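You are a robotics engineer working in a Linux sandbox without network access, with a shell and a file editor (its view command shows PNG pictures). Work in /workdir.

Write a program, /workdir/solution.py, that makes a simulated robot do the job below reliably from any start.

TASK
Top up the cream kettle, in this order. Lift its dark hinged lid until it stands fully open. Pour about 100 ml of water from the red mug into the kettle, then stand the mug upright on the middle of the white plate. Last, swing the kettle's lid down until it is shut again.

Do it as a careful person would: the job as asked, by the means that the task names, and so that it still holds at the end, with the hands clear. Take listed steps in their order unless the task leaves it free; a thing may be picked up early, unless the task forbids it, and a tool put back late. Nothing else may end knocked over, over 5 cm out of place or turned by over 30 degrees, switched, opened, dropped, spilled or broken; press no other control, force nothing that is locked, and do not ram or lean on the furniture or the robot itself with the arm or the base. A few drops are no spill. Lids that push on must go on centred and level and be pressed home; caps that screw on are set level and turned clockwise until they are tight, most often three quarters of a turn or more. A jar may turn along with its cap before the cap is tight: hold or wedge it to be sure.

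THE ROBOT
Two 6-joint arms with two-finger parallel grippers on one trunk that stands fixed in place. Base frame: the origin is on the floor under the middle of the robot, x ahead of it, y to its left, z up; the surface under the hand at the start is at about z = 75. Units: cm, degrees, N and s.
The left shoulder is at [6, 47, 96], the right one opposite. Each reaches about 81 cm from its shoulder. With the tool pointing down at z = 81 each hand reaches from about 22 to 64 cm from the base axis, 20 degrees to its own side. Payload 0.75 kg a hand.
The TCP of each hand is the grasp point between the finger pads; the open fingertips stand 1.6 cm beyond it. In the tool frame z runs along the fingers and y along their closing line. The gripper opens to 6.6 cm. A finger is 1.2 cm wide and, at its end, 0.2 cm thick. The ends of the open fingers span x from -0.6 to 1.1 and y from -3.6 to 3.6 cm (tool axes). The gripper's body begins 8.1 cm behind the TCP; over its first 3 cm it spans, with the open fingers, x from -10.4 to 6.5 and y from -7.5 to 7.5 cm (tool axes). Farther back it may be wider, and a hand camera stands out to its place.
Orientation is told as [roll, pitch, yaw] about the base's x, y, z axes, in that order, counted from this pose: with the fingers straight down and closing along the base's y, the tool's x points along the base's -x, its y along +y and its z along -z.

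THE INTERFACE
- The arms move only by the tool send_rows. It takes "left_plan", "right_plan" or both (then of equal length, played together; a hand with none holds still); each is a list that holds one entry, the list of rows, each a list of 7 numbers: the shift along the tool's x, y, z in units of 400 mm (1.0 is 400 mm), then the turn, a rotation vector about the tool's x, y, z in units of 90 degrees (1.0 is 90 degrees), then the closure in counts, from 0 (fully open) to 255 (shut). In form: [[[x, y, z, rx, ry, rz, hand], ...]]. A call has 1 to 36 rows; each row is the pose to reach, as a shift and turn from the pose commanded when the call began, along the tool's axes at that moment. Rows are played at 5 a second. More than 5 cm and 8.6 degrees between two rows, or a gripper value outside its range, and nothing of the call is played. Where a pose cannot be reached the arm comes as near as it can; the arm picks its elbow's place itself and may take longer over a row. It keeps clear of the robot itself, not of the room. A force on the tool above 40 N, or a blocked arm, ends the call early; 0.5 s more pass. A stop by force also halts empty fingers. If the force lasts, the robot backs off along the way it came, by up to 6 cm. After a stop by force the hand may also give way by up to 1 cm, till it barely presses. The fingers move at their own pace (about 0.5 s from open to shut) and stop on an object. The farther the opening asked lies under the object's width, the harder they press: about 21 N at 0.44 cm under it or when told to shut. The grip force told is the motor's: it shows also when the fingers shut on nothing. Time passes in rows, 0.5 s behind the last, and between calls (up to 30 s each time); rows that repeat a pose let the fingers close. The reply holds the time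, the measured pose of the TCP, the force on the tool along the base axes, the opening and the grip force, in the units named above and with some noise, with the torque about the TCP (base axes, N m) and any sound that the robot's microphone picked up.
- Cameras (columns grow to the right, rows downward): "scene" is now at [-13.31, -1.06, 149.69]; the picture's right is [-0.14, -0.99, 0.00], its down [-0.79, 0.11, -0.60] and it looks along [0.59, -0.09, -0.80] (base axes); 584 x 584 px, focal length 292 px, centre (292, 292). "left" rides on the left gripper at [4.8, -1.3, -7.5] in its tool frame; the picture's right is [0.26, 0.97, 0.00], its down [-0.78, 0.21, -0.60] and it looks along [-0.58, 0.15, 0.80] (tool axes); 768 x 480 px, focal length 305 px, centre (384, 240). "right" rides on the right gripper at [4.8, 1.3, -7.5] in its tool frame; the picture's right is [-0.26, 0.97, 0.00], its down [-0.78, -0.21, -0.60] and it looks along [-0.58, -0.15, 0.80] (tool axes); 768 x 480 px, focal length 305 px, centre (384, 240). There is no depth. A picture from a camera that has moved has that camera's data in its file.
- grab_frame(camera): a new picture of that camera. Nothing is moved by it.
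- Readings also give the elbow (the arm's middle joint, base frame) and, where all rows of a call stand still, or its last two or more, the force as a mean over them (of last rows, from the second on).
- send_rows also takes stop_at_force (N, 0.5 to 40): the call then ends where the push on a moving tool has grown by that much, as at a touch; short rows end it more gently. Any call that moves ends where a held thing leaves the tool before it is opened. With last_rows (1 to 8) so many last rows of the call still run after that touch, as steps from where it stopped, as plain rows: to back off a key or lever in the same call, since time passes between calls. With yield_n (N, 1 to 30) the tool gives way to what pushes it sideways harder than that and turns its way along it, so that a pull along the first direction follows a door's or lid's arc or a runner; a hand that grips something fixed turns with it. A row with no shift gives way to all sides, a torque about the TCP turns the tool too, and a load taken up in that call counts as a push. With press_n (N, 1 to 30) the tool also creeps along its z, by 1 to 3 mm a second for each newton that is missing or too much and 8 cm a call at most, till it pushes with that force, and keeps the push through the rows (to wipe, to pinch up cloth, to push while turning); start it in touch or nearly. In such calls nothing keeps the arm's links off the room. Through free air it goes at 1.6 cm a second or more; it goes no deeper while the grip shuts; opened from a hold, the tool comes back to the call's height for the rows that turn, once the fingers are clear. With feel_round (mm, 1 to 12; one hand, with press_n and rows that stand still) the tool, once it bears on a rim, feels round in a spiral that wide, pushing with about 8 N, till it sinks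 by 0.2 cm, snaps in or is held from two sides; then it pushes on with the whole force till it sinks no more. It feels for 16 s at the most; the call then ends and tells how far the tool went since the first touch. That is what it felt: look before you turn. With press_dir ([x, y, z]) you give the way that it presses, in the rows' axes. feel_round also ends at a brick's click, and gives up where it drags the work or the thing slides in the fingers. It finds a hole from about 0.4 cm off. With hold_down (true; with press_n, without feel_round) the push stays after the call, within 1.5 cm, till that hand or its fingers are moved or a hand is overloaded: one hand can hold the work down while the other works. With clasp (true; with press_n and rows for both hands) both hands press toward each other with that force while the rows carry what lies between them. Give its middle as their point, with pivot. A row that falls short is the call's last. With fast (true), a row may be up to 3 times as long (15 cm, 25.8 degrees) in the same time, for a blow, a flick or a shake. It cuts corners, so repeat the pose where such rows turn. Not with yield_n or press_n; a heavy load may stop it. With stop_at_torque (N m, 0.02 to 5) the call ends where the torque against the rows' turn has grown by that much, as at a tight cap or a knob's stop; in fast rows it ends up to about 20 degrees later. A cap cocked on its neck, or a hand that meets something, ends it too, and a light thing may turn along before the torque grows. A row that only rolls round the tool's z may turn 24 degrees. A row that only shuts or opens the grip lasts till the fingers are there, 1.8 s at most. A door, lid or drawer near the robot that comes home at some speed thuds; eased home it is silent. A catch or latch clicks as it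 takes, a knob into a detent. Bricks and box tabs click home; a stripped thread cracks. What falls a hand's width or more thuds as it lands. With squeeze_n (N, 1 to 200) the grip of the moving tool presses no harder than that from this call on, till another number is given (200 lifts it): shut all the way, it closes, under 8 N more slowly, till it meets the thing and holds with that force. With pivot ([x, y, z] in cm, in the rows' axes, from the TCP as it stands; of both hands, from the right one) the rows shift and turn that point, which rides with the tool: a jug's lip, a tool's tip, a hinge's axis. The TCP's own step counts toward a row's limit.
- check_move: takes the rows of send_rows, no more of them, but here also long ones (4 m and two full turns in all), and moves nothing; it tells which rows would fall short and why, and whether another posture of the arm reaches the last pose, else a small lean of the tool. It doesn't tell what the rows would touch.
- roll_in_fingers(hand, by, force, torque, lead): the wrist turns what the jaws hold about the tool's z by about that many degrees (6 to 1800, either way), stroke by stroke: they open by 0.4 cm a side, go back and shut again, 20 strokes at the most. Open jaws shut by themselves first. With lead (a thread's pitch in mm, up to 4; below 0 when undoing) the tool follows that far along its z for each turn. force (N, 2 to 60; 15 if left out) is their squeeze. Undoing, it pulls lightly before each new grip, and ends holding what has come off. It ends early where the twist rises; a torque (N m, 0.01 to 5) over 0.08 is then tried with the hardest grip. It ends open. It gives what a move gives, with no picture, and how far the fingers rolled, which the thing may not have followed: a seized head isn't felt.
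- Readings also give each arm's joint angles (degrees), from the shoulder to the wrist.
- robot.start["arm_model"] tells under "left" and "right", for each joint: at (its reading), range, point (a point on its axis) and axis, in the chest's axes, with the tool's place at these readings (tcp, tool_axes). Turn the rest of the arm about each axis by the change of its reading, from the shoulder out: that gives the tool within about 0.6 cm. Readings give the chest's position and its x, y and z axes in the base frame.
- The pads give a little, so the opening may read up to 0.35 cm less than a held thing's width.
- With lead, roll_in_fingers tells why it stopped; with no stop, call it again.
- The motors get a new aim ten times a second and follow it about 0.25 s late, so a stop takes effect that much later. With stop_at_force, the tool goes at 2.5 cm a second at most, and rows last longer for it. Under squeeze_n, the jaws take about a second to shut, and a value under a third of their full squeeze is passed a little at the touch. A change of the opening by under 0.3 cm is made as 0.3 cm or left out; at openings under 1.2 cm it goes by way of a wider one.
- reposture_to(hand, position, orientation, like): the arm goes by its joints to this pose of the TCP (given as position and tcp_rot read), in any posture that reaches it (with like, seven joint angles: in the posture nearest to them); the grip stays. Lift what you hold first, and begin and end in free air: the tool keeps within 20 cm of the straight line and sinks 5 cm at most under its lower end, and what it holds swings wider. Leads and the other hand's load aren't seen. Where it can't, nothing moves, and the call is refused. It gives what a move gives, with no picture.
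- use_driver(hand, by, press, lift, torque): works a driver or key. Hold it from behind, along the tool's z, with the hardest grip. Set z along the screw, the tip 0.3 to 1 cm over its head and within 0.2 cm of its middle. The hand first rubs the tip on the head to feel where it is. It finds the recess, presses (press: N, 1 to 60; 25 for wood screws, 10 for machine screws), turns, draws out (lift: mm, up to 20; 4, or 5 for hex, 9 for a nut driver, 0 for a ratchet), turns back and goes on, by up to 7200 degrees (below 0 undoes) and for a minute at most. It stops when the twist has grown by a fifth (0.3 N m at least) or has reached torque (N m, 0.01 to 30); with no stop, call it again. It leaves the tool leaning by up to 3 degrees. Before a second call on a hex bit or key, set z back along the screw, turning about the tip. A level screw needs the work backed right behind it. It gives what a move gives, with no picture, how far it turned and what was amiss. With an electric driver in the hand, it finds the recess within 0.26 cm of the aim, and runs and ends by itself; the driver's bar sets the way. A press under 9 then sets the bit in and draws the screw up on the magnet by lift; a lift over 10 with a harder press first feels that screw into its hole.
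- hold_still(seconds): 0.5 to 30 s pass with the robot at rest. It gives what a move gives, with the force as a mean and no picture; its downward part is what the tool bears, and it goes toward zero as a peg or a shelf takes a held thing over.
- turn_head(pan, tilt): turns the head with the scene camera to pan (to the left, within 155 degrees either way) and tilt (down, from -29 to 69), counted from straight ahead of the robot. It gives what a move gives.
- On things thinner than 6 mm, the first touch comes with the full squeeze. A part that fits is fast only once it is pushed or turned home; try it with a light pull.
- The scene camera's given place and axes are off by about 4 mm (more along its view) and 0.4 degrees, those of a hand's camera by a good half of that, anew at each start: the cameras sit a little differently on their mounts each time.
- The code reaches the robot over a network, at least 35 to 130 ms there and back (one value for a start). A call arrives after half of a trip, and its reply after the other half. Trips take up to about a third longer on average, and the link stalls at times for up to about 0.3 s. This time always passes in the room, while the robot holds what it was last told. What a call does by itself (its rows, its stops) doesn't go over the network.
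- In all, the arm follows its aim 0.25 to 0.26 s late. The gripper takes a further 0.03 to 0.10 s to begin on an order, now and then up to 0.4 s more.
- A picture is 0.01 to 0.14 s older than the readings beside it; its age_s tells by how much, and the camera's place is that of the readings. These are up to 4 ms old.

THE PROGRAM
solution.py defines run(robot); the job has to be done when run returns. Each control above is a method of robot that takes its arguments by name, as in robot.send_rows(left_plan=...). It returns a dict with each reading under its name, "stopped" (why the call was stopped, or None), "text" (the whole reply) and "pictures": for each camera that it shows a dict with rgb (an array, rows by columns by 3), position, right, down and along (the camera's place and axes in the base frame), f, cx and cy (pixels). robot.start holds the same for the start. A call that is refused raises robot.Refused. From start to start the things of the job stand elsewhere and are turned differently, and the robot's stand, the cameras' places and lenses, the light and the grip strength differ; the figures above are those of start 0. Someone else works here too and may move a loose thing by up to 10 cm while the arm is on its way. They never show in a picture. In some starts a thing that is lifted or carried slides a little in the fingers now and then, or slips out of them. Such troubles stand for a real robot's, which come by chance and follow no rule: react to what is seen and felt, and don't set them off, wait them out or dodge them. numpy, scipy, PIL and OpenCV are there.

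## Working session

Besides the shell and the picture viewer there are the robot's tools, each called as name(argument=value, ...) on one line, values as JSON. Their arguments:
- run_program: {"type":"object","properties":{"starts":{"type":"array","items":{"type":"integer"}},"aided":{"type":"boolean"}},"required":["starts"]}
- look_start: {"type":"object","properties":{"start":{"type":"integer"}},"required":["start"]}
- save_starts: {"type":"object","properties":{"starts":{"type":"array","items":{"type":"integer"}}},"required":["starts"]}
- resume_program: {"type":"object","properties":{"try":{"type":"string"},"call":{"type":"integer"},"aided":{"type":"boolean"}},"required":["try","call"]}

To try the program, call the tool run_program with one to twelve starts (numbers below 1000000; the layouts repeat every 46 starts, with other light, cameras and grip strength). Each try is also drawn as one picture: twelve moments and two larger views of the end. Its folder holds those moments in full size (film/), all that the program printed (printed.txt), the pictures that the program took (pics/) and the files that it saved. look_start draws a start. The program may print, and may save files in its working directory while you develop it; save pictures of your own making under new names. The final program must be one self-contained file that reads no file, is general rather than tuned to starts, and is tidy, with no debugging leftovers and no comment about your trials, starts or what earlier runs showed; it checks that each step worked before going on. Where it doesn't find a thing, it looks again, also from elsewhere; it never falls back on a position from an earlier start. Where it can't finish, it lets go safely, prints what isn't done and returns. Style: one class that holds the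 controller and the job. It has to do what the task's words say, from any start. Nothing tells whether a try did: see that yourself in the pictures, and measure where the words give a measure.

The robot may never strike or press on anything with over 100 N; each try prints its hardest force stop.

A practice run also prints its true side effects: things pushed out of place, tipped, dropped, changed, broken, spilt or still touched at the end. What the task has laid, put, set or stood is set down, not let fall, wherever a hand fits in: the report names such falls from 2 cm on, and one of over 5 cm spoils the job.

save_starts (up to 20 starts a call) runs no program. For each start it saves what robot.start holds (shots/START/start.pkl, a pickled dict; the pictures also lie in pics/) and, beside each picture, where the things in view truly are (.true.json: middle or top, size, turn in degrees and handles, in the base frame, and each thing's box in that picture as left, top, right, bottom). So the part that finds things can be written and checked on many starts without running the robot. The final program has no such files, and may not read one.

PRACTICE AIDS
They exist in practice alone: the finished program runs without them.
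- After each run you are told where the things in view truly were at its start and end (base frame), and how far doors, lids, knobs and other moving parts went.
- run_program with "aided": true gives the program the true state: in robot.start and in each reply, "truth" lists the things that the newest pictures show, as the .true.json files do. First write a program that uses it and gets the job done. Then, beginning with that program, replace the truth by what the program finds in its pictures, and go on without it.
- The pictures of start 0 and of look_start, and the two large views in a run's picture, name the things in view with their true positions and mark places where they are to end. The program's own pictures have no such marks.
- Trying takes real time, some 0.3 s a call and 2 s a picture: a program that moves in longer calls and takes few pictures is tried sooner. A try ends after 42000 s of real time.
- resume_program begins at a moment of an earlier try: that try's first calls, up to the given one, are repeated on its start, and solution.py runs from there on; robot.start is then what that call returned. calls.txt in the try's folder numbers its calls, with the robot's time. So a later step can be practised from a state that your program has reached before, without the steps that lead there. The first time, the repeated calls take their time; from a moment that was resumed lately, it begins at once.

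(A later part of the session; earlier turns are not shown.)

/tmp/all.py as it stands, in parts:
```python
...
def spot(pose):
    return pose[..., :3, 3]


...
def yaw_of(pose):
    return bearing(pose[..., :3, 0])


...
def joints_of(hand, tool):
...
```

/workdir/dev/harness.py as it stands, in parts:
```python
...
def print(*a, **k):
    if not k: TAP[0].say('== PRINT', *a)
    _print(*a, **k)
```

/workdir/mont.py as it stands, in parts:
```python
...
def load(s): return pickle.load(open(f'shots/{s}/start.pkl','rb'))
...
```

```bash
cd /workdir; cat src/a_geom.py src/b_arm.py
```

```text
"""Top up the kettle: open its lid, pour 100 ml from the mug, stand the mug on the plate, shut the lid.

Lengths are in cm and angles in degrees. A pose is a 4 x 4 matrix, and most helpers also take arrays of them.
The frames of the kettle, the mug and the plate lie in the middle of the rim, x toward the handle and z up.
"""
import itertools

import cv2
import numpy as np
from scipy import ndimage, optimize
from scipy.sparse.csgraph import dijkstra
from scipy.spatial import cKDTree
from scipy.spatial.transform import Rotation, Slerp

X, Y, Z = np.eye(3)
POUR_ML = 100.0
TABLE_Z = 75.0

KETTLE_HEIGHT, KETTLE_R, MOUTH_R, SPOUT_REACH = 19.6, 5.85, 5.45, 2.15
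LID_R, LID_CUT_X, LID_OPEN, LID_AJAR = 5.93, -4.25, 82.0, 3.0
HINGE, KNOB, KNOB_R = np.array([5.8, 0, 0.3]), np.array([-1.6, 0, 2.6]), 1.25
MUG_HEIGHT, MUG_R, MUG_GLAZE_R, MUG_INNER_R, MUG_DEPTH = 9.5, 3.9, 3.78, 3.4, 8.9
ML_PER_CM = 35.2  # of water standing in the mug
BRIM = 0.25  # how high water stands over the lip before it runs
PLATE_HEIGHT, PLATE_R, PLATE_WELL = 2.2, 10.0, 0.8
DARK, PALE, RED, NOT_RED, WOOD = range(5)


# ---------------------------------------------------------------- geometry

def length(v):
    return np.linalg.norm(v, axis=-1)


def unit(v):
    return np.asarray(v, float) / length(v)[..., None]


def wrap(angle):
    return (angle + 180.0) % 360.0 - 180.0


def ramp(value, low, high):
    return np.clip((value - low) / (high - low), 0, 1)


def heading(angle):
    a = np.radians(angle)
    return np.stack([np.cos(a), np.sin(a), np.zeros_like(a)], -1)


def bearing(v):
    return np.degrees(np.arctan2(v[..., 1], v[..., 0]))


def shift(direction, distance=1.0):
    vector = np.asarray(distance)[..., None] * direction
    pose = np.tile(np.eye(4), vector.shape[:-1] + (1, 1))
    pose[..., :3, 3] = vector
    return pose


def turn(axis, angle):
    cross = np.pad(np.cross(np.eye(3), axis), (0, 1))
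    a = np.radians(angle)[..., None, None]
    return np.eye(4) + np.sin(a) * cross + (1 - np.cos(a)) * cross @ cross


def twist(vector):
    """The turn that a rotation vector stands for."""
    return turn(unit(vector + 1e-12), length(vector))


def twist_of(pose):
    return Rotation.from_matrix(pose[..., :3, :3]).as_rotvec(degrees=True)


def spot(pose):
    return pose[..., :3, 3]


def attitude(pose):
    return shift(-spot(pose)) @ pose


def yaw_of(pose):
    return bearing(pose[..., :3, 0])


def tilt_of(pose):
    return np.degrees(np.arccos(np.clip(pose[..., 2, 2], -1, 1)))


def upright(position, yaw):
    return shift(position) @ turn(Z, yaw)


def invert(pose):
    return np.linalg.inv(pose)


def place(pose, points):
    return points @ np.swapaxes(pose[..., :3, :3], -1, -2) + spot(pose)[..., None, :]


def paces(poses, step, swing):
    """How far along a path each of its poses lies, in paces of step cm or swing degrees."""
    moves = invert(poses[:-1]) @ poses[1:]
    return np.r_[0, np.cumsum(np.maximum(length(spot(moves)) / step, length(twist_of(moves)) / swing) + 1e-6)]


def resample(poses, marks, wanted):
    wanted = np.clip(wanted, marks[0], marks[-1])
    result = shift(np.column_stack([np.interp(wanted, marks, column) for column in spot(poses).T]))
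    result[:, :3, :3] = Slerp(marks, Rotation.from_matrix(poses[:, :3, :3]))(wanted).as_matrix()
    return result


def subdivide(poses, step, swing):
    marks = paces(poses, step, swing)
    return resample(poses, marks, np.linspace(0, marks[-1], int(marks[-1]) + 2))


def eased(poses, pace):
    """A path cut into runs of at most 36 rows, each of which starts and ends gently."""
    marks = paces(poses, 1.9 * pace, 4.0 * pace)
    runs = int(np.ceil(marks[-1] / 34))
    ease = (1 - np.cos(np.linspace(0, np.pi, int(marks[-1] / runs) + 3)[1:])) / 2
    return [resample(poses, marks, (done + ease) / runs * marks[-1]) for done in range(runs)]


def combinations(*choices):
    return np.array(list(itertools.product(*choices)), float).T


# ---------------------------------------------------------------- shapes, as clouds of surface points

def circle(radius, z=0.0, start=0.0, end=360.0, count=120):
    return radius * heading(np.linspace(start, end, count, endpoint=False)) + z * Z


def polyline(corners, gap):
    corners = np.asarray(corners, float)
    run = np.r_[0, np.cumsum(length(np.diff(corners, axis=0)))]
    at = np.linspace(0, run[-1], int(run[-1] / gap) + 2)
    return np.column_stack([np.interp(at, run, column) for column in corners.T])


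def lathe(profile, gap):
    return np.vstack([circle(r, z, count=int(2 * np.pi * r / gap) + 1) for r, z in polyline(profile, gap)])


def tube(corners, radius, gap):
    """A round bar along a line of (x, z) corners."""
    line = polyline([(x, 0, z) for x, z in corners], gap)
    side = np.cross(unit(np.gradient(line, axis=0)), Y)
    return np.vstack([line + a * side + b * Y for a, b, _ in circle(radius, count=int(2 * np.pi * radius / gap) + 1)])


def box(xs, ys, zs, gap):
    axes = [np.linspace(a, b, int(np.ceil(abs(b - a) / gap)) + 1) for a, b in (xs, ys, zs)]
    points = np.stack(np.meshgrid(*axes), -1).reshape(-1, 3)
    return points[((points == points.min(0)) | (points == points.max(0))).any(1)]


def painted(*parts):
    return np.vstack([p for p, _ in parts]), np.concatenate([np.full(len(p), colour) for p, colour in parts])


def lid_pose(angle):
    """The lid's pose in the kettle's frame."""
    return shift(HINGE) @ turn(Y, angle) @ shift(-HINGE)


def lid_shape(gap):
    dome = lathe([(0, 1.35), (2.5, 1.2), (4.5, 0.8), (LID_R, 0.35), (LID_R, 0.05), (0, 0.05)], gap)
    knob = lathe([(0, 0.45), (0.9, 0.45), (KNOB_R, 0), (0.4, -0.6), (0.4, -1.3)], gap)
    return np.vstack([dome[dome[:, 0] > LID_CUT_X], KNOB + knob])


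def with_spout(points):
    """Draws points of the kettle's round wall out into its spout."""
    beak = np.exp(-(bearing(-points) / 20) ** 2) * ramp(points[:, 2], -5, 0)
    return points + SPOUT_REACH * beak[:, None] * heading(bearing(points))


def kettle_shape(gap, lid_angle=None):
    body = with_spout(lathe([(KETTLE_R, 0), (7.6, -18.0)], gap))
    handle = tube([(6, -1.8), (9.8, -1.4), (11.6, -2.4), (12.4, -4.5), (12.5, -12.5), (11.4, -14.6), (7.5, -15.8)], 1.15, gap)
    parts = [(body, PALE), (lathe([(7.75, -18.2), (7.75, -KETTLE_HEIGHT)], gap), DARK), (handle, DARK)]
    if lid_angle is not None:
        mouth = np.vstack([body[body[:, 2] > -gap / 2] * share for share in np.arange(0.9, 0, -gap / 8)])
        parts += [(mouth, DARK), (place(lid_pose(lid_angle), lid_shape(gap)), DARK)]
    return painted(*parts)


def mug_shape(gap):
    handle = tube([(3.9, -1.7), (5.6, -1.4), (6.7, -2.3), (7.0, -3.8), (6.2, -5.8), (3.9, -7.6)], 0.75, gap)
    return painted((lathe([(MUG_R, -0.2), (MUG_R, -MUG_HEIGHT), (0, -MUG_HEIGHT)], gap), RED), (handle, RED),
                   (lathe([(MUG_GLAZE_R, 0), (0, 0)], gap), NOT_RED))


def plate_shape(gap):
    return painted((lathe([(PLATE_R, 0), (6, PLATE_WELL - PLATE_HEIGHT), (0, PLATE_WELL - PLATE_HEIGHT)], gap), PALE))


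def finger_shape(side, opening, gap):
    """One finger in the tool's frame: a wedge that widens from its tip toward the rail."""
    slices = []
    for z in np.r_[np.arange(1.6, -4.2, -gap), np.arange(-4.2, -7.6, -gap)]:
        t = min(1.0, (1.6 - z) / 5.8)
        slices.append(box((-0.35 - 1.95 * t, 0.85 + 1.5 * t), (0, 0.2 + 2.2 * t), (z, z), gap))
    return (np.vstack(slices) + opening / 2 * Y) * [1, side, 1]


def hand_shape(gap, opening=None):
    """The rail, the motor, the wrist, the camera brackets and, given their opening, the fingers."""
    parts = [box((-3.3, 2), (-7.5, 7.5), (-9.8, -7.5), gap), box((-3.5, 2.5), (-3, 3), (-23, -9.8), gap),
             box((-10.6, -3.5), (-2.6, 2.6), (-13.3, -9.3), gap), box((2, 6.5), (-2.8, 2.8), (-9.2, -7), gap)]
    return np.vstack(parts + [finger_shape(side, opening, gap / 2) for side in (-1, 1) if opening is not None])


# ---------------------------------------------------------------- the arms and the room round them

SHOULDERS = {"left": np.array([6.0, 47.0, 96.0]), "right": np.array([6.0, -47.0, 96.0])}
UPPER_ARM, FOREARM, WRIST_TO_TCP, UPPER_ARM_KINK = 30.585, 30.0, 19.98, 11.24
LOWEST = np.array([-175, -104, 2, -175, 6, -175])  # the wrist is kept bent one way, off its singular pose
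HIGHEST = np.array([175, 70, 150, 175, 126, 175])
JOINT_PLAY = np.array([0.18, 1.1, 0.42, 0.35, 0.28, 0.25])  # how far friction holds each joint behind its command
JOINT_SAG = np.array([0, -1.25, -0.2, 0, 0, 0])  # and how far the outstretched arm's weight does
FULL_OPENING, EMPTY_OPENING = 6.6, 0.15
TRUNK_FRONT, TRUNK_TOP = 19.0, 84.0
DOWN, TO_WRIST = turn(Y, 180), shift(Z, -WRIST_TO_TCP)


def joints_of(hand, tool):
    wrist = spot(tool) - WRIST_TO_TCP * tool[..., :3, 2] - SHOULDERS[hand]
    reach = length(wrist)

    def corner(near, far):
        return np.degrees(np.arccos(np.clip((near ** 2 + reach ** 2 - far ** 2) / (2 * near * reach), -1, 1)))

    slope = np.degrees(np.arccos(wrist[..., 2] / reach))
    upper, fore = slope - corner(UPPER_ARM, FOREARM) - UPPER_ARM_KINK, slope + corner(FOREARM, UPPER_ARM)
    rest = turn(Y, -fore) @ turn(Z, -bearing(wrist)) @ tool
    return np.stack([bearing(wrist), upper, fore - upper,
                     bearing(rest[..., :2, 2]), tilt_of(rest), bearing(rest[..., 2, :2] * [-1, 1])], -1)


def tool_of(hand, joints):
    waist, shoulder, elbow, roll, bend, spin = np.moveaxis(joints, -1, 0)
    return (shift(SHOULDERS[hand]) @ turn(Z, waist) @ turn(Y, shoulder + UPPER_ARM_KINK) @ shift(Z, UPPER_ARM)
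            @ turn(Y, elbow - UPPER_ARM_KINK) @ shift(Z, FOREARM)
            @ turn(Z, roll) @ turn(Y, bend) @ turn(Z, spin) @ shift(Z, WRIST_TO_TCP))


def parking(hand):
    outward = 18 * np.sign(SHOULDERS[hand][1])
    return upright(SHOULDERS[hand] + 30 * heading(outward) + 19 * Z, outward) @ DOWN


def remoteness(hand, poses):
    """0 where an arm lifts a load with ease, 1 where its joints' friction may read as a push that stops it."""
    return ramp(length(spot(poses) - SHOULDERS[hand]), 56, 66)


def unease(margin):
    """The cost of a margin: none from 1 on, and growing without bound as it shrinks to nothing."""
    return np.where(margin > 0, (1 / np.clip(margin, 1e-3, 1) - 1) ** 2, np.inf)


def strain(hand, tools):
    """The cost of poses for being near full stretch, a joint's limit, or the hand meeting its own arm."""
    joints = joints_of(hand, tools)
    forearm = turn(Z, -joints[..., 5]) @ turn(Y, -joints[..., 4])
    bracket = place(np.swapaxes(forearm, -1, -2), np.array([[-10.6, -2.6, 6.7], [-10.6, 2.6, 6.7]]))
    margins = [ramp(joints[..., 2], 39, 58),
               ramp(length((spot(tools) - SHOULDERS[hand])[..., :2]), 13, 21),
               ramp(np.minimum(joints - LOWEST, HIGHEST - joints).min(-1), 0, 16),
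               ramp(length(np.maximum(bracket, [-np.inf, -np.inf, 0])).min(-1), 4, 7)]
    return unease(np.array(margins)).sum(0)


def crowding(hand, tools, room, body, wanted):
    """The cost of poses for bringing a cloud or the forearm nearer than wanted to the things, the table or the trunk."""
    points = place(tools, body)
    trunk = np.hypot(np.maximum(points[..., 0] - TRUNK_FRONT, 0), np.maximum(points[..., 2] - TRUNK_TOP, 0))
    gaps = np.min([room.query(points, distance_upper_bound=wanted)[0], points[..., 2] - TABLE_Z, trunk], 0)
    straight = tool_of(hand, joints_of(hand, tools) * [1, 1, 1, 0, 0, 0])
    forearm = place(straight, np.outer(WRIST_TO_TCP + np.arange(0, FOREARM, 3), -Z))
    arm_gaps = room.query(forearm, distance_upper_bound=wanted + 3)[0] - 3
    return unease(ramp(np.minimum(gaps.min(-1), arm_gaps.min(-1)), 0.8, wanted))


def waypoints(start, goal, rng, mug_in_tool):
    """The wrist's poses at two ends, then just behind and above each of them, then scattered between them."""
    count, tools = 160, np.array([start, goal])
    ends = tools @ TO_WRIST
    like = attitude(resample(ends, [0, 1], rng.uniform(-0.5, 1.5, count)))
    like[::2] = DOWN if mug_in_tool is None else turn(Z, yaw_of(like[::2] @ mug_in_tool)) @ attitude(invert(mug_in_tool))
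    spin = turn(Z, rng.uniform(-180, 180, count) * rng.choice([0, 0.3, 1], count))
    places = spot(resample(ends, [0, 1], rng.uniform(0, 1, count))) + rng.normal([0, 0, 4], 6, (count, 3))
    return np.concatenate([ends, ends @ shift(Z, -8), shift(Z, 8) @ ends, shift(places) @ spin @ like])


def route(hand, start, goal, room, body, rng, mug_in_tool, patience):
    """The legs of a clear path between two poses through random waypoints, if any; a held mug is kept from tipping.

    The path may cost at most patience more than a free, straight one. However crowded an end is, the hand may
    leave or enter it along the fingers or straight up and down.
    """
    nodes = waypoints(start, goal, rng, mug_in_tool)
    nodes = nodes[(np.arange(len(nodes)) < 6) | (strain(hand, nodes @ invert(TO_WRIST)) < 2)]
    joints = joints_of(hand, nodes @ invert(TO_WRIST))
    costs = length((joints[:, None] - joints) * [1, 1, 0.6, 0.3, 0.4, 0.2]) + 3

    def leg(a, b):
        return subdivide(nodes[[a, b]], 1.5, 4) @ invert(TO_WRIST)

    def hardship(a, b):
        tools = leg(a, b)
        if np.abs(np.diff(joints_of(hand, tools), axis=0)).max() > 30:
            return np.inf
        each = crowding(hand, tools, room, body, 5.0)
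        if (a, b) in ((0, 2), (0, 4), (3, 1), (5, 1)):
            each = np.minimum(each, 10)
        each += strain(hand, tools)
        if mug_in_tool is not None:
            tilts = tilt_of(tools @ mug_in_tool)
            each += np.where(tilts > 5 + tilt_of([start, goal] @ mug_in_tool).max(), np.inf, tilts / 30)
            each += 2 * remoteness(hand, tools @ mug_in_tool) ** 2
        from_ends = [length(spot(tools) - spot(end)) + length(twist_of(invert(end) @ tools)) / 4 for end in (start, goal)]
        return 4 * np.where(np.minimum(*from_ends) < 3, np.minimum(each, 10), each).sum()

    judged, limit = set(), costs[0, 1] + patience
    while True:
        total, before = dijkstra(costs, indices=0, return_predecessors=True)
        if total[1] > limit:
            return None
        legs = [(before[1], 1)]
        while legs[0][0]:
            legs.insert(0, (before[legs[0][0]], legs[0][0]))
        if judged.issuperset(legs):
            return [leg(a, b) for a, b in legs]
        for a, b in set(legs) - judged:
            costs[a, b] = costs[b, a] = costs[a, b] + hardship(a, b)
            judged.update([(a, b), (b, a)])
```

```bash
cd /workdir/dev; cat mk.sh full.py r14.py sm.sh res.py; ls ../runs | tail -20; df -h /workdir | tail -1
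```

```text
#!/bin/bash
# mk.sh experiment.py -> solution.py
cd /workdir; cat src/[a-g]_*.py dev/harness.py dev/$1 > solution.py; python3 -c "import ast;ast.parse(open('/workdir/solution.py').read())"
def run(robot): dev_run(robot, Dev, lambda j, tap: j.run())

def body(j, tap):
    """Moves the mug for real, then carries on with the stale belief and overview."""
    j.park();j.survey()
    for d,mode in (((-7,-5,0),'reach'),((1,4,0),'reach'),((4,-6,0),'gauge')):
        things,view=dict(j.things),j.overview
        j.carry([shift(np.array(d,float))@j.things['mug']]);j.park()
        j.things,j.overview=things,view
        tap.say('== MOVED',d,mode,tap.truth())
        try:
            if mode=='gauge': j.gauge('left')
            else:
                G,c=rim_grips('left',j.things['mug'],j.room('kettle','plate'));j.pick_up('left',G[c.argmin()])
        except RuntimeError as e: print(e)
        j.come_clear();j.survey();tap.say('== AFTER',tap.truth())
#!/bin/bash
# sm.sh RUNPREFIX [regex]: summary lines
cd /workdir/runs; for r in $1*; do echo "## $r"; grep -E "^==|Error" $r/dev.txt | grep -E "${2:-.}" | sed -E 's/^== //; s/ +/ /g; s/\[ /[/g; s/\. / /g' | cut -c1-170; done
# res.py RUN CALL body.py : builds solution.py that resumes with the job state of that call
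import sys,pickle,glob,base64,numpy as np
run,call,body=sys.argv[1],int(sys.argv[2]),sys.argv[3]
L=pickle.load(open(f'/workdir/runs/{run}/log.pkl','rb'))
J=dict(L[call][1]['job']);N=L[min(call+1,len(L)-1)][1]['job']
for k in ('commanded','things','mug_in_tool','lid_angle','offsets','camera_shift','calibrated'): J[k]=N[k]
J.pop('holder')
op={'left':6.6,'right':6.6};worker=None
for t,r in L[1:call+1]:
    for h in op:
        if h+'_plan' in r['args']: op[h]=6.6*(1-r['args'][h+'_plan'][0][-1][6]/255);worker=h
J['opening']=op;J['worker']=worker
T={}
for t,r in L[:call+1]:
    for x in r.get('truth') or []:
        if x['name']=='mug' and x['size'][1]!=7.8: continue
        T[x['name']]=x
last=[r for t,r in L[:call+1] if 'left_position' in r][-1]
R={k:v for k,v in last.items() if k not in('pictures','job','args','truth')}
def lit(v):
    if isinstance(v,np.ndarray): return f'np.array({v.tolist()})'
    if isinstance(v,dict): return '{'+','.join(f'{k!r}:{lit(x)}' for k,x in v.items())+'}'
    if isinstance(v,np.floating): return repr(float(v))
    return repr(v)
src=''.join(open(f).read() for f in sorted(glob.glob('/workdir/src/[a-g]_*.py'))+['harness.py','full.py',body])
src+=f'''
STATE={lit(J)}
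def _make(tap):
    tap.T={{**{T!r},**tap.T}}
    tap.start={{**{lit(R)},**tap.start}}
    j=Dev(tap);j.__dict__.update(STATE);return j
def run(robot): dev_run(robot,_make,body)
'''
open('/workdir/solution.py','w').write(src);compile(src,'s','exec')
041_start58
041_start61
041_start63
041_start64
041_start65
041_start69
041_start72
042_start61
043_start102
043_start107
043_start113
043_start73
043_start74
043_start76
043_start78
043_start79
044_start102
045_start102
046_start56
047_start79
/dev/vda        252G  7.2G   74G   9% /
```

```bash
cd /workdir/dev; python3 res.py 043_start74 60 r14.py && echo ok; cat harness.py | head -90
```

```text
ok


import pickle, sys, time, traceback
np.set_printoptions(precision=2, suppress=True, linewidth=220)
class Tap:
    """Wraps the robot: logs every call with the truth."""
    def __init__(s, robot):
        s.r = robot; s.start = robot.start; s.Refused = robot.Refused; s.log = []; s.T = {}; s.f = open('dev.txt', 'w'); s.n = 0; s.np = 0; s.job = None
        s.take(robot.start, 'start')
    def take(s, rep, tag):
        for t in rep.get('truth') or []:
            if t['name'] == 'mug' and abs(t['size'][1] - 7.8) > .05: continue
            s.T[t['name']] = t
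        rep = dict(rep)
        if s.job is not None:
            j = s.job; rep['job'] = dict(things={k: v.copy() for k, v in j.things.items()}, mug_in_tool=j.mug_in_tool, holder=j.holder, lid_angle=j.lid_angle, offsets=dict(j.offsets), camera_shift=dict(j.camera_shift), calibrated=set(j.calibrated), commanded=dict(j.commanded), aimed=dict(j.aimed))
        s.log.append((tag, rep))
    def say(s, *a): print(*a, file=s.f)
    def truth(s):
        T = s.T
        if not all(k in T for k in ('kettle lid', 'kettle', 'mug')): return ''
        return f"| lid {T['kettle lid']['now']} K {T['kettle']['centre']} {T['kettle']['yaw']} {T['kettle']['tilt']} M {T['mug']['centre']} {T['mug']['yaw']} {T['mug']['tilt']}".replace(', ', ',')
    def __getattr__(s, name):
        def call(**kw):
            st = [f.name for f in traceback.extract_stack()[:-1]]
            st = [n for n in st[st.index('dev_run') + 1:] if n not in ('send', '<genexpr>', '<lambda>', 'picture', 'run', 'attempt')]
            tag = '>'.join(st[-3:])
            rep = getattr(s.r, name)(**kw); s.n += 1; s.take(rep, tag); s.log[-1][1]['args'] = kw
            if name == 'grab_frame':
                s.say(s.n, tag, 'PIC', s.np, kw['camera']); s.np += 1
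            else:
                s.np += len(rep.get('pictures') or {})
                h = 'right' if 'right_plan' in kw else 'left' if 'left_plan' in kw else (s.job and s.job.holder) or 'left'
                ex = {k: v for k, v in rep.items() if not k.startswith(('left', 'right', 'chest', 'head')) and k not in ('text', 'truth', 'pictures', 'time_s', 'stops so far') and v is not None}
                err = np.array(rep[h + '_position']) - spot(s.job.aimed[h])
                s.say(s.n, tag, h[0], 't', rep['time_s'], np.round(rep[h + '_position'], 1), 'e', np.round(err, 1), 'F', np.round(rep[h + '_force']).astype(int), 'w', rep[h + '_gripper_width'], s.truth(), ex or '')
            return rep
        return call
    def true(s, name):
        T = s.T
        if name == 'mug': return upright(np.r_[(T['mug']['centre'] - 1.9 * heading(T['mug']['yaw']))[:2], T['mug']['centre'][2] + 4.75], T['mug']['yaw'])
        if name == 'kettle': return upright(np.r_[(T['kettle']['centre'] - 2.8 * heading(T['kettle']['yaw']))[:2], 94.6], T['kettle']['yaw'])
        return shift(np.r_[T['side plate']['centre'][:2], 77.2])
def dev_run(robot, make, body):
    tap = Tap(robot); TAP[:] = [tap]; t0 = time.process_time()
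    try:
        job = make(tap); tap.job = job; body(job, tap)
    except Exception:
        tap.say(traceback.format_exc()); print(traceback.format_exc()[-200:])
    finally:
        tap.say('cpu', time.process_time() - t0); tap.f.close()
        P = [p for _, r in tap.log for p in (r.get('pictures') or {}).values()]
        for i in range(0, len(P), 30): pickle.dump([p.pop('rgb') for p in P[i:i + 30]], open('rgb%02d.pkl' % (i // 30), 'wb'))
        pickle.dump(tap.log, open('log.pkl', 'wb'))
def fmt(p): return f'{spot(p)} {twist_of(p)}'

class Dev(KettleJob):
    holder = property(lambda s: s.worker if s.mug_in_tool is not None else None)
    def sighting(s, hand, name, view):
        LAST.clear(); p = super().sighting(hand, name, view); t = s.robot
        t.say('     sight', name, None if p is None else (f'{spot(p) - spot(t.true(name))} {twist_of(p @ invert(t.true(name))).round(1)}' if t.T else spot(p)), 'share %.2f' % max(LAST)); return p
    def calibrate(s, hand):
        if hand in s.calibrated: return
        super().calibrate(hand); s.robot.say('== CAL', hand, s.offsets[hand], s.camera_shift[hand])
    def see_hold(s):
        LAST.clear()
        try: v = super().see_hold()
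        finally:
            t = s.robot; m = s.held_mug()
            t.say('== hold', spot(invert(s.mug_in_tool))[2].round(1), np.degrees(np.arcsin(s.mug_in_tool[:2, 2])).round(1), 'w', s.width(s.worker), 'tilt %.1f' % tilt_of(m), 'sh %.2f' % max(LAST),
              *((t.T['mug']['tilt'], 'err', (place(m, np.array([[1.9, 0, -4.75]]))[0] - t.T['mug']['centre']).round(1)) if t.T else ()))
        return v
    def gauge(s, hand):
        DEP.clear(); v = super().gauge(hand); s.robot.say('== gauge %.0f' % v, np.array(DEP)); return v
    def survey(s):
        super().survey(); s.robot.say('== survey lid', s.lid_angle, *[f'{k} {spot(v).round(1)} {yaw_of(v):.0f} q{FOUND[k]["quality"]:.2f}' for k, v in s.things.items() if k in FOUND])
    def confirm(s, name):
        BARE.clear()
        try: super().confirm(name)
        finally: s.robot.say('== confirm', name, np.array(BARE))
LAST, DEP, BARE, FOUND, TAP = [], [], [], {}, []
def _spy(name, note):
    f = globals()[name]
    def g(*a, **k):
        r = f(*a, **k); note(r, *a); return r
    globals()[name] = g
_spy('fit_edges', lambda r, *a: LAST.append(r[1])); _spy('water_depth', lambda r, *a: DEP.append(r)); _spy('bare_share', lambda r, *a: BARE.append(r)); _spy('find_things', lambda r, *a: FOUND.update(r))
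_spy('best_plan', lambda r, plans, why: TAP[0].say('== plan', why, '%.1f' % min(p[0] for p in plans), *[getattr(x, '__name__', x) for x in r if np.ndim(x) < 2]))
_print = print
def print(*a, **k):
```

resume_program(try="043_start74", call=60, aided=true)

```text
start 74: the program ran to its end; ended at 258 s after 35 calls; force stops 0; side effects: mug is still touched; picture: runs/048_start74/film.png
truly, at the start (base frame, cm): kettle lid middle [54.5, 34.9, 94.9], turned to -0.0 degrees (shut 0.0, open 82.0); mug middle [41.8, 7.1, 79.7], turned 80.0 degrees; kettle middle [57.3, 34.2, 84.8], turned -13.0 degrees; side plate middle [37.6, -13.9, 76.1], turned 159.0 degrees
truly, at the end (base frame, cm): kettle lid middle [59.4, 33.8, 100.6], turned to 81.9 degrees (shut 0.0, open 82.0); mug middle [41.9, 7.1, 79.8], turned 80.0 degrees; kettle middle [57.3, 34.2, 84.8], turned -13.0 degrees; side plate middle [37.6, -13.9, 76.1], turned 159.0 degrees; kettle switch middle [57.5, 24.2, 77.2], turned to 0.0 degrees (shut 0.0, open 14.0); checked tea towel middle [72.9, -0.7, 75.2], its own corners [[67.0, -19.5, 75.1], [66.9, -19.4, 75.3], [92.4, -3.5, 75.3], [92.5, -3.6, 75.1]], 51% lying open; lid middle [62.0, 57.0, 85.3], turned -80.0 degrees; steel mixing bowl middle [82.6, 6.5, 80.2], turned -90.0 degrees; mug middle [78.9, 31.3, 79.8], turned -20.0 degrees; choc spread jar middle [62.0, 57.0, 80.5], turned -80.0 degrees
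truly, parts that move: kettle lid turns from 0 (shut) to 82 (open) degrees: -0 at the start, -0 to 82 on the way, 81.9 at the end; kettle switch turns from 0 (shut) to 14 (open) degrees: -0 at the start, -0 to -0 on the way, 0 at the end
~~~~~~^^^^^^^^^^^^^^^^
  File "solution.py", line 927, in send
    raise RuntimeError(f"the {hand} arm was stopped: {stopped or 'out of reach'}")
RuntimeError: the right arm was stopped: out of reach
```

```bash
cd /workdir/dev; cut -c1-220 ../runs/048_start74/dev.txt | tail -60
```

```text
     sight mug [ 1.67 -0.33  1.04] [3.8 1.7 2. ] share 1.00
16 visit>travel>move r t 213.2 [28.1  5.8 95. ] e [-0.  -0.2 -0.4] F [-11 -19  -4] w 6.6 | lid 81.9 K [57.3,34.2,84.8] -13.0 0 M [41.8,7.1,79.7] 80.0 0 
17 visit>travel>move r t 215.9 [36.5  3.  92.8] e [-0.2 -0.  -0.2] F [-13 -22  -4] w 6.6 | lid 81.9 K [57.3,34.2,84.8] -13.0 0 M [41.8,7.1,79.7] 80.0 0 
18 inspect>calibrate>calibrate PIC 5 right
     sight mug [ 0.   -0.9  -0.33] [-0.2  3.4  2.1] share 0.99
19 visit>travel>move r t 221.0 [35.2  2.3 91.7] e [-7.   3.4 -0.4] F [14 18 -1] w 6.6 | lid 81.9 K [57.3,34.2,84.8] -13.0 0 M [41.8,7.1,79.7] 80.0 0 
20 visit>travel>move r t 225.7 [42.6 -1.2 92.2] e [ 0.4 -0.1  0. ] F [13 12 -5] w 6.6 | lid 81.9 K [57.3,34.2,84.8] -13.0 0 M [41.8,7.1,79.7] 80.0 0 
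21 inspect>calibrate>calibrate PIC 6 right
     sight mug [ 0.57 -0.15  0.87] [2.  3.8 2. ] share 1.00
22 visit>travel>move r t 229.4 [37.9  2.5 91.1] e [-0.1 -0.2 -0. ] F [-12 -14   1] w 6.6 | lid 81.9 K [57.3,34.2,84.8] -13.0 0 M [41.8,7.1,79.7] 80.0 0 
23 visit>travel>move r t 232.6 [35.5  4.2 92.4] e [ 0.  -0.1 -0. ] F [-2 -8 -4] w 6.6 | lid 81.9 K [57.3,34.2,84.8] -13.0 0 M [41.8,7.1,79.7] 80.0 0 
24 inspect>calibrate>calibrate PIC 7 right
     sight mug [ 0.95 -1.79 -0.72] [0.7 2.4 2.1] share 1.00
== CAL right [ 1.2   0.1   0.05 -2.97 -1.87 -0.27] [0.09 0.05 0.01]
25 carry>inspect>visit PIC 8 right
26 visit>travel>move r t 238.2 [36.8  2.2 92.8] e [ 0.1 -0.7 -0.2] F [-14 -22  -5] w 6.6 | lid 81.9 K [57.3,34.2,84.8] -13.0 0 M [41.8,7.1,79.7] 80.0 0 
27 carry>inspect>locate PIC 9 right
     sight mug [ 0.4  -0.01  0.05] [-0.1  0.1  2.1] share 0.97
== plan carry the mug 1.9
28 reach>travel>move r t 241.5 [44.9  1.9 90. ] e [ 0.3 -0.9  0. ] F [-11 -13   0] w 3.2 | lid 81.9 K [57.3,34.2,84.8] -13.0 0 M [41.8,7.1,79.7] 80.0 0 
29 pick_up>reach>locate PIC 10 right
     sight mug [0.34 0.15 0.19] [-0.1  0.1 -3.8] share 1.02
30 reach>settle>move r t 247.2 [45.1  4.3 88.7] e [ 0.  -2.8  1.6] F [-23 -23  -3] w 3.2 | lid 81.9 K [57.3,34.2,84.8] -13.0 0 M [41.8,7.1,79.7] 80.0 0 
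31 reach>settle>move r t 252.4 [43.3  4.3 87.3] e [-1.7 -2.8  0.1] F [-4 -4  2] w 3.2 | lid 81.9 K [57.3,34.2,84.8] -13.0 0 M [41.8,7.1,79.7] 80.0 0 
32 reach>settle>move r t 254.1 [42.9  4.4 86.1] e [-2.1 -2.7 -1. ] F [2 2 0] w 3.2 | lid 81.9 K [57.3,34.2,84.8] -13.0 0 M [41.8,7.1,79.7] 80.0 0 
33 reach>settle>move r t 256.0 [43.2  4.7 87.9] e [-1.8 -2.4  0.8] F [-1  0 -6] w 3.2 | lid 81.9 K [57.3,34.2,84.8] -13.0 0 M [41.8,7.1,79.7] 80.0 0 
34 reach>settle>move r t 257.0 [43.2  4.6 86.8] e [-1.8 -2.5 -0.4] F [ 2  2 -5] w 3.2 | lid 81.9 K [57.3,34.2,84.8] -13.0 0 M [41.8,7.1,79.7] 80.0 0 
35 reach>settle>move l t 258.0 [ 34.4  56.4 114.7] e [-0.1  0.1 -0.3] F [-10  -3 -11] w 6.56 | lid 81.9 K [57.3,34.2,84.8] -13.0 0 M [41.9,7.1,79.8] 80.0 1 
Traceback (most recent call last):
  File "solution.py", line 1465, in dev_run
    job = make(tap); tap.job = job; body(job, tap)
                                    ~~~~^^^^^^^^^^
  File "solution.py", line 1518, in body
    j.carry([shift(np.array(d,float))@j.things['mug']]);j.park()
    ~~~~~~~^^^^^^^^^^^^^^^^^^^^^^^^^^^^^^^^^^^^^^^^^^^^
  File "solution.py", line 1278, in carry
    self.pick_up("right", grip)
    ~~~~~~~~~~~~^^^^^^^^^^^^^^^
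  File "solution.py", line 1249, in pick_up
    self.reach(hand, "mug", OVER_RIM @ grip, grip, RIM_OPENING)
    ~~~~~~~~~~^^^^^^^^^^^^^^^^^^^^^^^^^^^^^^^^^^^^^^^^^^^^^^^^^
  File "solution.py", line 1018, in reach
    self.settle(hand, self.things[name] @ shift(spot(above) - spot(grip), 0.6) @ grip, 0.3)
    ~~~~~~~~~~~^^^^^^^^^^^^^^^^^^^^^^^^^^^^^^^^^^^^^^^^^^^^^^^^^^^^^^^^^^^^^^^^^^^^^^^^^^^^
  File "solution.py", line 968, in settle
    self.move(hand, [pose], pace)
    ~~~~~~~~~^^^^^^^^^^^^^^^^^^^^
  File "solution.py", line 964, in move
    self.send(hand, commands)
    ~~~~~~~~~^^^^^^^^^^^^^^^^
  File "solution.py", line 927, in send
    raise RuntimeError(f"the {hand} arm was stopped: {stopped or 'out of reach'}")
RuntimeError: the right arm was stopped: out of reach

== PRINT ~~~~~~^^^^^^^^^^^^^^^^
  File "solution.py", line 927, in send
    raise RuntimeError(f"the {hand} arm was stopped: {stopped or 'out of reach'}")
RuntimeError: the right arm was stopped: out of reach

cpu 6.311141514
```

```bash
cd /workdir/dev; cat > q50.py <<'E'
import pickle,sys,glob,numpy as np
np.set_printoptions(precision=1,suppress=True,linewidth=200)
exec(''.join(open(f).read() for f in sorted(glob.glob('/workdir/src/[a-d]_*.py'))))
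L=pickle.load(open('/workdir/runs/048_start74/log.pkl','rb'))
for i,(t,r) in enumerate(L):
    if 'job' in r and i>5:
        m=r['job']['things']['mug'];a=r['job']['aimed']['right']
        print(i,t,spot(m),round(float(yaw_of(m))),'| aim',spot(a),joints_of('right',a),r.get('right_joint angles'))
print(L[30][1]['text'][:600]);print(L[35][1]['text'][:600])
E
python3 q50.py; grep -n "def handle_turn" -A22 ../src/c_vision.py; grep -n "def rim_grips" -B12 -A50 ../src/d_plan.py
```

```text
6 visit>travel>move [41.6  5.5 84.5] 82 | aim [36.2  4.5 93. ] [  67.8   29.    86.9  -52.6   32.4 -157.7] [67.9, 29.2, 0.0, 86.9, -53.2, 32.5, -157.8]
7 inspect>calibrate>calibrate [41.6  5.5 84.5] 82 | aim [36.2  4.5 93. ] [  67.8   29.    86.9  -52.6   32.4 -157.7] None
8 visit>travel>move [41.6  5.5 84.5] 82 | aim [39.7  1.2 92.5] [  64.7   28.4   91.1  -65.1   33.1 -121.3] [64.7, 28.9, 0.0, 90.8, -65.6, 33.1, -121.2]
9 visit>travel>move [41.6  5.5 84.5] 82 | aim [38.  -0.4 91.9] [  59.3   22.5  109.9 -142.6   17.6  -24.8] [59.2, 22.4, 0.0, 110.0, -142.5, 17.4, -25.4]
10 inspect>calibrate>calibrate [41.6  5.5 84.5] 82 | aim [38.  -0.4 91.9] [  59.3   22.5  109.9 -142.6   17.6  -24.8] None
11 visit>travel>move [41.6  5.5 84.5] 82 | aim [ 28.9 -11.5  83.7] [ 57.2  24.1 100.9   0.   55.    5.1] [57.9, 23.2, 0.0, 106.0, -57.1, 42.2, -29.3]
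12 visit>travel>move [41.6  5.5 84.5] 82 | aim [ 28.9 -11.5  83.7] [ 57.2  24.1 100.9   0.   55.    5.1] [57.1, 24.6, 0.0, 100.8, -0.8, 55.7, 6.0]
13 visit>travel>move [41.6  5.5 84.5] 82 | aim [38.4 -0.7 91.9] [ 51.8  22.9 111.3 153.   20.5   6.4] [54.5, 23.5, 0.0, 106.2, 57.4, 36.3, 29.1]
14 visit>travel>move [41.6  5.5 84.5] 82 | aim [38.4 -0.7 91.9] [ 51.8  22.9 111.3 153.   20.5   6.4] [51.6, 22.9, 0.0, 111.1, 153.3, 20.0, 5.9]
15 inspect>calibrate>calibrate [41.6  5.5 84.5] 82 | aim [38.4 -0.7 91.9] [ 51.8  22.9 111.3 153.   20.5   6.4] None
16 visit>travel>move [41.6  5.5 84.5] 82 | aim [28.1  6.  95.4] [58.1 28.9 77.  35.6 52.8 45.4] [58.2, 29.2, 0.0, 76.9, 34.7, 53.1, 45.8]
17 visit>travel>move [41.6  5.5 84.5] 82 | aim [36.6  3.  93. ] [57.8 36.  63.4  2.6 61.3 45.8] [57.9, 36.1, 0.0, 63.7, 2.6, 61.4, 45.3]
18 inspect>calibrate>calibrate [41.6  5.5 84.5] 82 | aim [36.6  3.  93. ] [57.8 36.  63.4  2.6 61.3 45.8] None
19 visit>travel>move [41.6  5.5 84.5] 82 | aim [42.2 -1.1 92.1] [ 43.5  26.5  97.4  80.   25.  108.3] [51.2, 29.6, 0.0, 83.1, 36.1, 43.8, 85.4]
20 visit>travel>move [41.6  5.5 84.5] 82 | aim [42.2 -1.1 92.1] [ 43.5  26.5  97.4  80.   25.  108.3] [43.2, 26.7, 0.0, 96.9, 79.4, 25.1, 108.6]
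21 inspect>calibrate>calibrate [41.6  5.5 84.5] 82 | aim [42.2 -1.1 92.1] [ 43.5  26.5  97.4  80.   25.  108.3] None
22 visit>travel>move [41.6  5.5 84.5] 82 | aim [38.   2.6 91.2] [49.7 29.5 88.7 50.  30.3 98.3] [49.6, 29.3, 0.0, 88.9, 49.5, 30.6, 98.8]
23 visit>travel>move [41.6  5.5 84.5] 82 | aim [35.5  4.3 92.5] [ 65.9  27.5  88.9 -40.8  27.1 160.7] [65.9, 27.5, 0.0, 88.9, -40.8, 27.4, 160.0]
24 inspect>calibrate>calibrate [41.6  5.5 84.5] 82 | aim [35.5  4.3 92.5] [ 65.9  27.5  88.9 -40.8  27.1 160.7] None
25 carry>inspect>visit [41.6  5.5 84.5] 82 | aim [35.5  4.3 92.5] [ 65.9  27.5  88.9 -40.8  27.1 160.7] None
26 visit>travel>move [41.6  5.5 84.5] 82 | aim [36.7  3.  93. ] [57.6 36.1 63.3  2.5 61.4 45.7] [56.5, 36.1, 0.0, 63.3, 4.9, 63.3, 46.2]
27 carry>inspect>locate [41.6  5.5 84.5] 82 | aim [36.7  3.  93. ] [57.6 36.1 63.3  2.5 61.4 45.7] None
28 reach>travel>move [41.9  5.2 84.5] 76 | aim [44.6  2.8 90. ] [53.3 41.9 61.  -4.4 49.4  9.2] [52.0, 41.8, 0.0, 60.7, -1.9, 51.4, 9.2]
29 pick_up>reach>locate [41.9  5.2 84.5] 76 | aim [44.6  2.8 90. ] [53.3 41.9 61.  -4.4 49.4  9.2] None
30 reach>settle>move [41.8  5.4 84.6] 145 | aim [45.   7.1 87.1] [ 46.7  70.8  11.2  25.9  87.3 -67.3] [47.7, 51.2, 0.0, 46.0, 18.9, 61.6, -37.0]
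31 reach>settle>move [41.8  5.4 84.6] 145 | aim [45.   7.1 87.1] [ 46.7  70.8  11.2  25.9  87.3 -67.3] [45.3, 70.0, 0.0, 12.6, 28.5, 88.7, -67.7]
32 reach>settle>move [41.8  5.4 84.6] 145 | aim [45.   7.1 87.1] [ 46.7  70.8  11.2  25.9  87.3 -67.3] [45.6, 71.1, 0.0, 12.4, 28.7, 88.8, -67.2]
33 reach>settle>move [41.8  5.4 84.6] 145 | aim [45.   7.1 87.1] [ 46.7  70.8  11.2  25.9  87.3 -67.3] [45.4, 69.6, 0.0, 12.3, 29.3, 88.2, -67.9]
34 reach>settle>move [41.8  5.4 84.6] 145 | aim [45.   7.1 87.1] [ 46.7  70.8  11.2  25.9  87.3 -67.3] [45.4, 70.7, 0.0, 12.2, 28.9, 88.1, -67.4]
35 reach>settle>move [41.8  5.4 84.6] 145 | aim [43.3  5.2 86.3] [ 46.6  71.2  11.3  25.9  86.7 -67.4] [45.4, 70.3, 0.0, 15.2, 29.1, 86.5, -68.6]
time_s: 247.2
left_position: [34.39, 56.35, 114.66]
left_tcp_rot: [1.8, 1.0, 19.1]
left_force: [-10.7, -3.3, -11.6]
left_moment: [0.19, -0.36, -0.03]
left_gripper_width: 6.56
left_grip_force: 0.1
left_joint angles: [-17.0, -8.7, 0.0, 83.1, -1.9, 106.7, 1.5]
left_elbow: [7.28, 47.41, 126.61]
right_position: [45.07, 4.3, 88.71]
right_tcp_rot: [3.5, -27.6, 77.9]
right_force: [-22.7, -23.0, -3.2]
right_moment: [0.2, -0.35, -0.16]
right_gripper_width: 3.2
right_grip_force: 0.2
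right_joint angles: [47.7, 51.2, 0.0, 46.0, 18.9, 61.6, -37.0]
right_elbow: [24.31, -27.0, 110.11]
right joints allow a tur
time_s: 258.0
left_position: [34.39, 56.35, 114.66]
left_tcp_rot: [1.8, 1.0, 19.1]
left_force: [-10.5, -2.8, -10.9]
left_moment: [0.16, -0.32, -0.05]
left_gripper_width: 6.56
left_grip_force: 0.0
left_joint angles: [-17.0, -8.7, 0.0, 83.1, -1.9, 106.7, 1.5]
left_elbow: [7.28, 47.41, 126.61]
right_position: [43.13, 4.51, 85.63]
right_tcp_rot: [3.6, -30.0, 113.2]
right_force: [8.8, 7.5, 4.3]
right_moment: [-0.32, -0.06, 0.15]
right_gripper_width: 3.2
right_grip_force: 0.1
right_joint angles: [45.4, 70.3, 0.0, 15.2, 29.1, 86.5, -68.6]
right_elbow: [27.2, -25.52, 100.51]
chest position: [-0.01, 0.
218:def handle_turn(view, mug):
219-    """How far the mug's handle is turned from where its pose has it."""
220-    points = mug_shape(0.5)[0]
221-    body = silhouette(view, place(mug, points[points[:, 0] <= MUG_R]), 4)
222-    red, green = view["rgb"].astype(np.float32).transpose(2, 0, 1)[:2]
223-    evidence = np.where(body | view["hidden"], 0, ramp((red - green) / (red + green + 20), 0.13, 0.26) - 0.4)
224-    turns = np.arange(-180, 180, 3.0)
225-    scores = np.nan_to_num(sample(evidence, project(view, place(mug @ turn(Z, turns), points[points[:, 0] > 5])))).mean(1)
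226-    return turns[np.argmax(ndimage.gaussian_filter1d(scores, 1, mode="wrap") - np.abs(turns) / 2000)]
227-
228-
229-def water_depth(view, mug):
230-    """How far under the rim the far inner wall of a standing mug turns from warm white to the water's blue."""
231-    depths = np.arange(1.0, MUG_DEPTH + 0.6, 0.02)
232-    far_side = bearing(-spot(invert(mug) @ view["pose"]))
233-    wall = MUG_INNER_R * heading(far_side + np.arange(-45, 45)) - depths[:, None, None] * Z
234-    tint = sample(np.log(view["rgb"] + 8.0) @ [1, -0.5, -0.5], project(view, place(mug, wall)))
235-    change = ndimage.gaussian_filter1d(np.nan_to_num(tint), 5, 0, order=1, mode="nearest")
236-    change -= ndimage.gaussian_filter1d(change, 20, 0, mode="nearest")
237-    return depths[np.median(ndimage.uniform_filter1d(change, 10, 1), 1).argmin()]
238-
239-
240-def bare_share(view, maps, points):
97-    ways = combinations((-1, 1), range(-15, 16, 5), range(-45, 46, 15), (0, 4, 8))
98-    paths = np.array([fork_path(shutting, *way) for way in ways.T])
99-    costs = path_strain(hand, kettle @ paths) + 2.5 + (ways[1] / 8) ** 2 + (ways[2] / 40) ** 2 + (ways[3] / 8) ** 2
100-    return costs.min(), paths[costs.argmin()]
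101-
102-
103-def rim_grip(azimuth, side, lean):
104-    """The tool pinching the mug's wall, in the mug's frame; a positive lean brings the camera over the mug."""
105-    return (turn(Z, azimuth) @ shift(np.array([(MUG_R + MUG_INNER_R) / 2, 0, -RIM_DEPTH])) @ turn(Z, 90 * side)
106-            @ DOWN @ turn(Y, lean) @ shift(X, -PAD[0]))
107-
108-
109:def rim_grips(hand, mug, room):
110-    """Grips all round a standing mug, and what each costs."""
111-    azimuth, side, lean = combinations(range(60, 301, 30), (-1, 1), (-28, -14, 0, 12))
112-    grips = rim_grip(azimuth, side, lean)
113-    paths = mug @ np.stack([OVER_RIM @ grips, grips], 1)
114-    return grips, path_strain(hand, paths) + crowding(hand, paths, room, hand_shape(2.0), 4.5).max(1) + (lean / 30) ** 2
115-
116-
117-def on_edge(mug, toward, tilt):
118-    """A standing mug tipped toward a heading over the edge of its foot."""
119-    foot = spot(mug) + MUG_R * heading(toward) - MUG_HEIGHT * Z
120-    return shift(foot) @ turn(heading(toward + 90), tilt) @ shift(-foot) @ mug
121-
122-
123-def kept_at(tilt):
124-    """How much water stays in the mug at a tilt."""
125-    across = (np.arange(200) - 99.5) / 100 * MUG_INNER_R
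126-    slope = np.radians(tilt)[..., None]
127-    depths = np.maximum(MUG_DEPTH + BRIM / np.cos(slope) - (MUG_INNER_R + across) * np.tan(slope), 0)
128-    return ML_PER_CM * np.average(depths, -1, np.sqrt(MUG_INNER_R ** 2 - across ** 2))
129-
130-
131-def pouring_tilts(volume, keep):
132-    """Five tilts: one that is safe for carrying, then from just short of the first water on till keep is left."""
133-    tilts = np.arange(89.0, -1, -1)
134-    brimming, last = np.interp([volume, keep], kept_at(tilts), tilts)
135-    ready = min(brimming - 9, 55)
136-    return np.r_[ready - 18, np.linspace(ready, last, 4)]
137-
138-
139-def pouring(hand, kettle, tilts, aim, lip, least_height, drawn_back):
140-    """The mug tipping toward a heading over the point of its rim at the azimuth lip, which stays over the kettle.
141-
142-    At the first tilts, before water comes, it keeps back a little and may be drawn toward the shoulder.
143-    """
144-    slope, dry = np.radians(np.maximum(tilts, 30)), ramp(tilts, tilts[0] + 17, tilts[0])
145-    past_middle, off_lid = 0.6 - 3 * dry, np.interp(least_height, [6.5, 12.5], [2, 0.5]) * np.sin(np.radians(aim))
146-    height = np.maximum((MOUTH_R + past_middle) / np.tan(slope) + 2.4 / np.sin(slope), least_height)
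147-    return (shift(unit(SHOULDERS[hand] - spot(kettle)), drawn_back * dry) @ kettle @ turn(Z, aim) @ shift(X, past_middle)
148-            @ shift(Y, off_lid) @ shift(Z, height) @ turn(Y, tilts) @ shift(X, -MUG_R) @ turn(Z, -lip))
149-
150-
151-def plan_pour(hand, kettle, mug, grip, tilts, room):
152-    """The cost of pouring from a mug with a grip, and the best (aim, lip, least_height, drawn_back) for it."""
153-    ways = combinations(range(0, 360, 10), range(75, 286, 15), (3.5, 6.5, 9.5, 12.5, 15.5), (0, 6))
154-    askew = np.abs(wrap(ways[1] - bearing(-spot(grip))))
155-    ways, askew = ways[:, askew < 95], askew[askew < 95]
156-    paths = pouring(hand, kettle, tilts, *ways[..., None]) @ grip
157-    costs = (path_strain(hand, paths) + (askew / 90) ** 2 + (ways[2] - 3.5) / 4 + ways[3] / 20
158-             + np.abs(joints_of(hand, paths[:, 0]) - joints_of(hand, mug @ grip)).max(1) / 300)
159-    body = np.vstack([hand_shape(2.5, 0.5), place(invert(grip), mug_shape(1.6)[0])])
```

```bash
cd /workdir/dev; sed -n 1,60p vt.py; ls ../runs/048_start74 ../runs/048_start74/pics
```

```text
import pickle,json,cv2,numpy as np
def load(s): return pickle.load(open(f'/workdir/shots/{s}/start.pkl','rb'))
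def truth(s):
    T={}
    for c in ['scene','left','right']:
        for t in json.load(open(f'/workdir/shots/{s}/pics/000_{c}.true.json'))['things']: T.setdefault(t['name'],t)
    return T
def proj(p,X):
    D=np.asarray(X,float)-p['position']; z=D@p['along']
    return np.stack([p['cx']+p['f']*(D@p['right'])/z,p['cy']+p['f']*(D@p['down'])/z],-1)
def plan(p,c,half,n,rot=0):
    g=np.linspace(half,-half,n); X,Y=np.meshgrid(g,g,indexing='ij')
    cs,sn=np.cos(np.radians(rot)),np.sin(np.radians(rot))
    uv=proj(p,np.stack([c[0]+cs*X-sn*Y,c[1]+sn*X+cs*Y,np.full_like(X,c[2])],-1)).astype(np.float32)-.5
    return cv2.remap(p['rgb'],uv[...,0],uv[...,1],cv2.INTER_CUBIC)
def grid(ims,cols):
    ims=list(ims)
    while len(ims)%cols: ims.append(ims[0]*0)
    return np.vstack([np.hstack(ims[i:i+cols]) for i in range(0,len(ims),cols)])
def out(im,name='a'): cv2.imwrite(f'/workdir/v/{name}.png',im[:,:,::-1])
def label(im,t):
    im=np.ascontiguousarray(im); cv2.putText(im,str(t),(3,15),0,.5,(255,255,0),1); return im
def log(run):
    import glob
    L=pickle.load(open(f'/workdir/runs/{run}/log.pkl','rb'));R=[a for f in sorted(glob.glob(f'/workdir/runs/{run}/rgb*.pkl')) for a in pickle.load(open(f,'rb'))]
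    for p,a in zip([p for _,r in L for p in (r.get('pictures') or {}).values()],R): p['rgb']=a
    return L
def pics(run):
    L=log(run);P=[];last=L[0][1];T={}
    for i,(t,r) in enumerate(L):
        if 'left_position' in r: last=r
        for th in r.get('truth') or []:
            if th['name']=='mug' and th['size'][1]!=7.8: continue
            T[th['name']]=th
        if i:
            for c,p in r.get('pictures',{}).items(): P.append(dict(p,cam=c,tag=t,last=last,T=dict(T),job=r.get('job'),call=i))
    return P
def plane(p,o,a,b,ra,rb,s):
    A,B=np.meshgrid(np.arange(ra[0],ra[1],1/s),np.arange(rb[0],rb[1],1/s))
    uv=proj(p,o+A[...,None]*a+B[...,None]*b).astype(np.float32)-.5
    im=cv2.remap(p['rgb'],uv[...,0],uv[...,1],cv2.INTER_CUBIC)
    im=(255*(im/255.)**.55).astype(np.uint8)
    st=2 if s<40 else 1
    for x in range(int(ra[0]),int(ra[1]),st):
        cv2.putText(im,str(x),(int((x-ra[0])*s)-5,12),0,.4,(255,255,0),1)
        for y in range(int(rb[0]),int(rb[1]),st):
            cv2.circle(im,(int((x-ra[0])*s),int((y-rb[0])*s)),1,(255,0,0),-1)
            if x==int(ra[0]): cv2.putText(im,str(y),(2,int((y-rb[0])*s)+4),0,.4,(255,255,0),1)
    return im
../runs/048_start74:
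calls.txt
dev.txt
film
film.png
log.pkl
pics
printed.txt
rgb00.pkl
solution.py

../runs/048_start74/pics:
082_left.json
082_left.png
084_scene.json
084_scene.png
085_right.json
085_right.png
090_right.json
090_right.png
094_right.json
094_right.png
100_right.json
100_right.png
104_right.json
104_right.png
108_right.json
108_right.png
111_right.json
111_right.png
112_right.json
112_right.png
115_right.json
115_right.png
117_right.json
117_right.png
```

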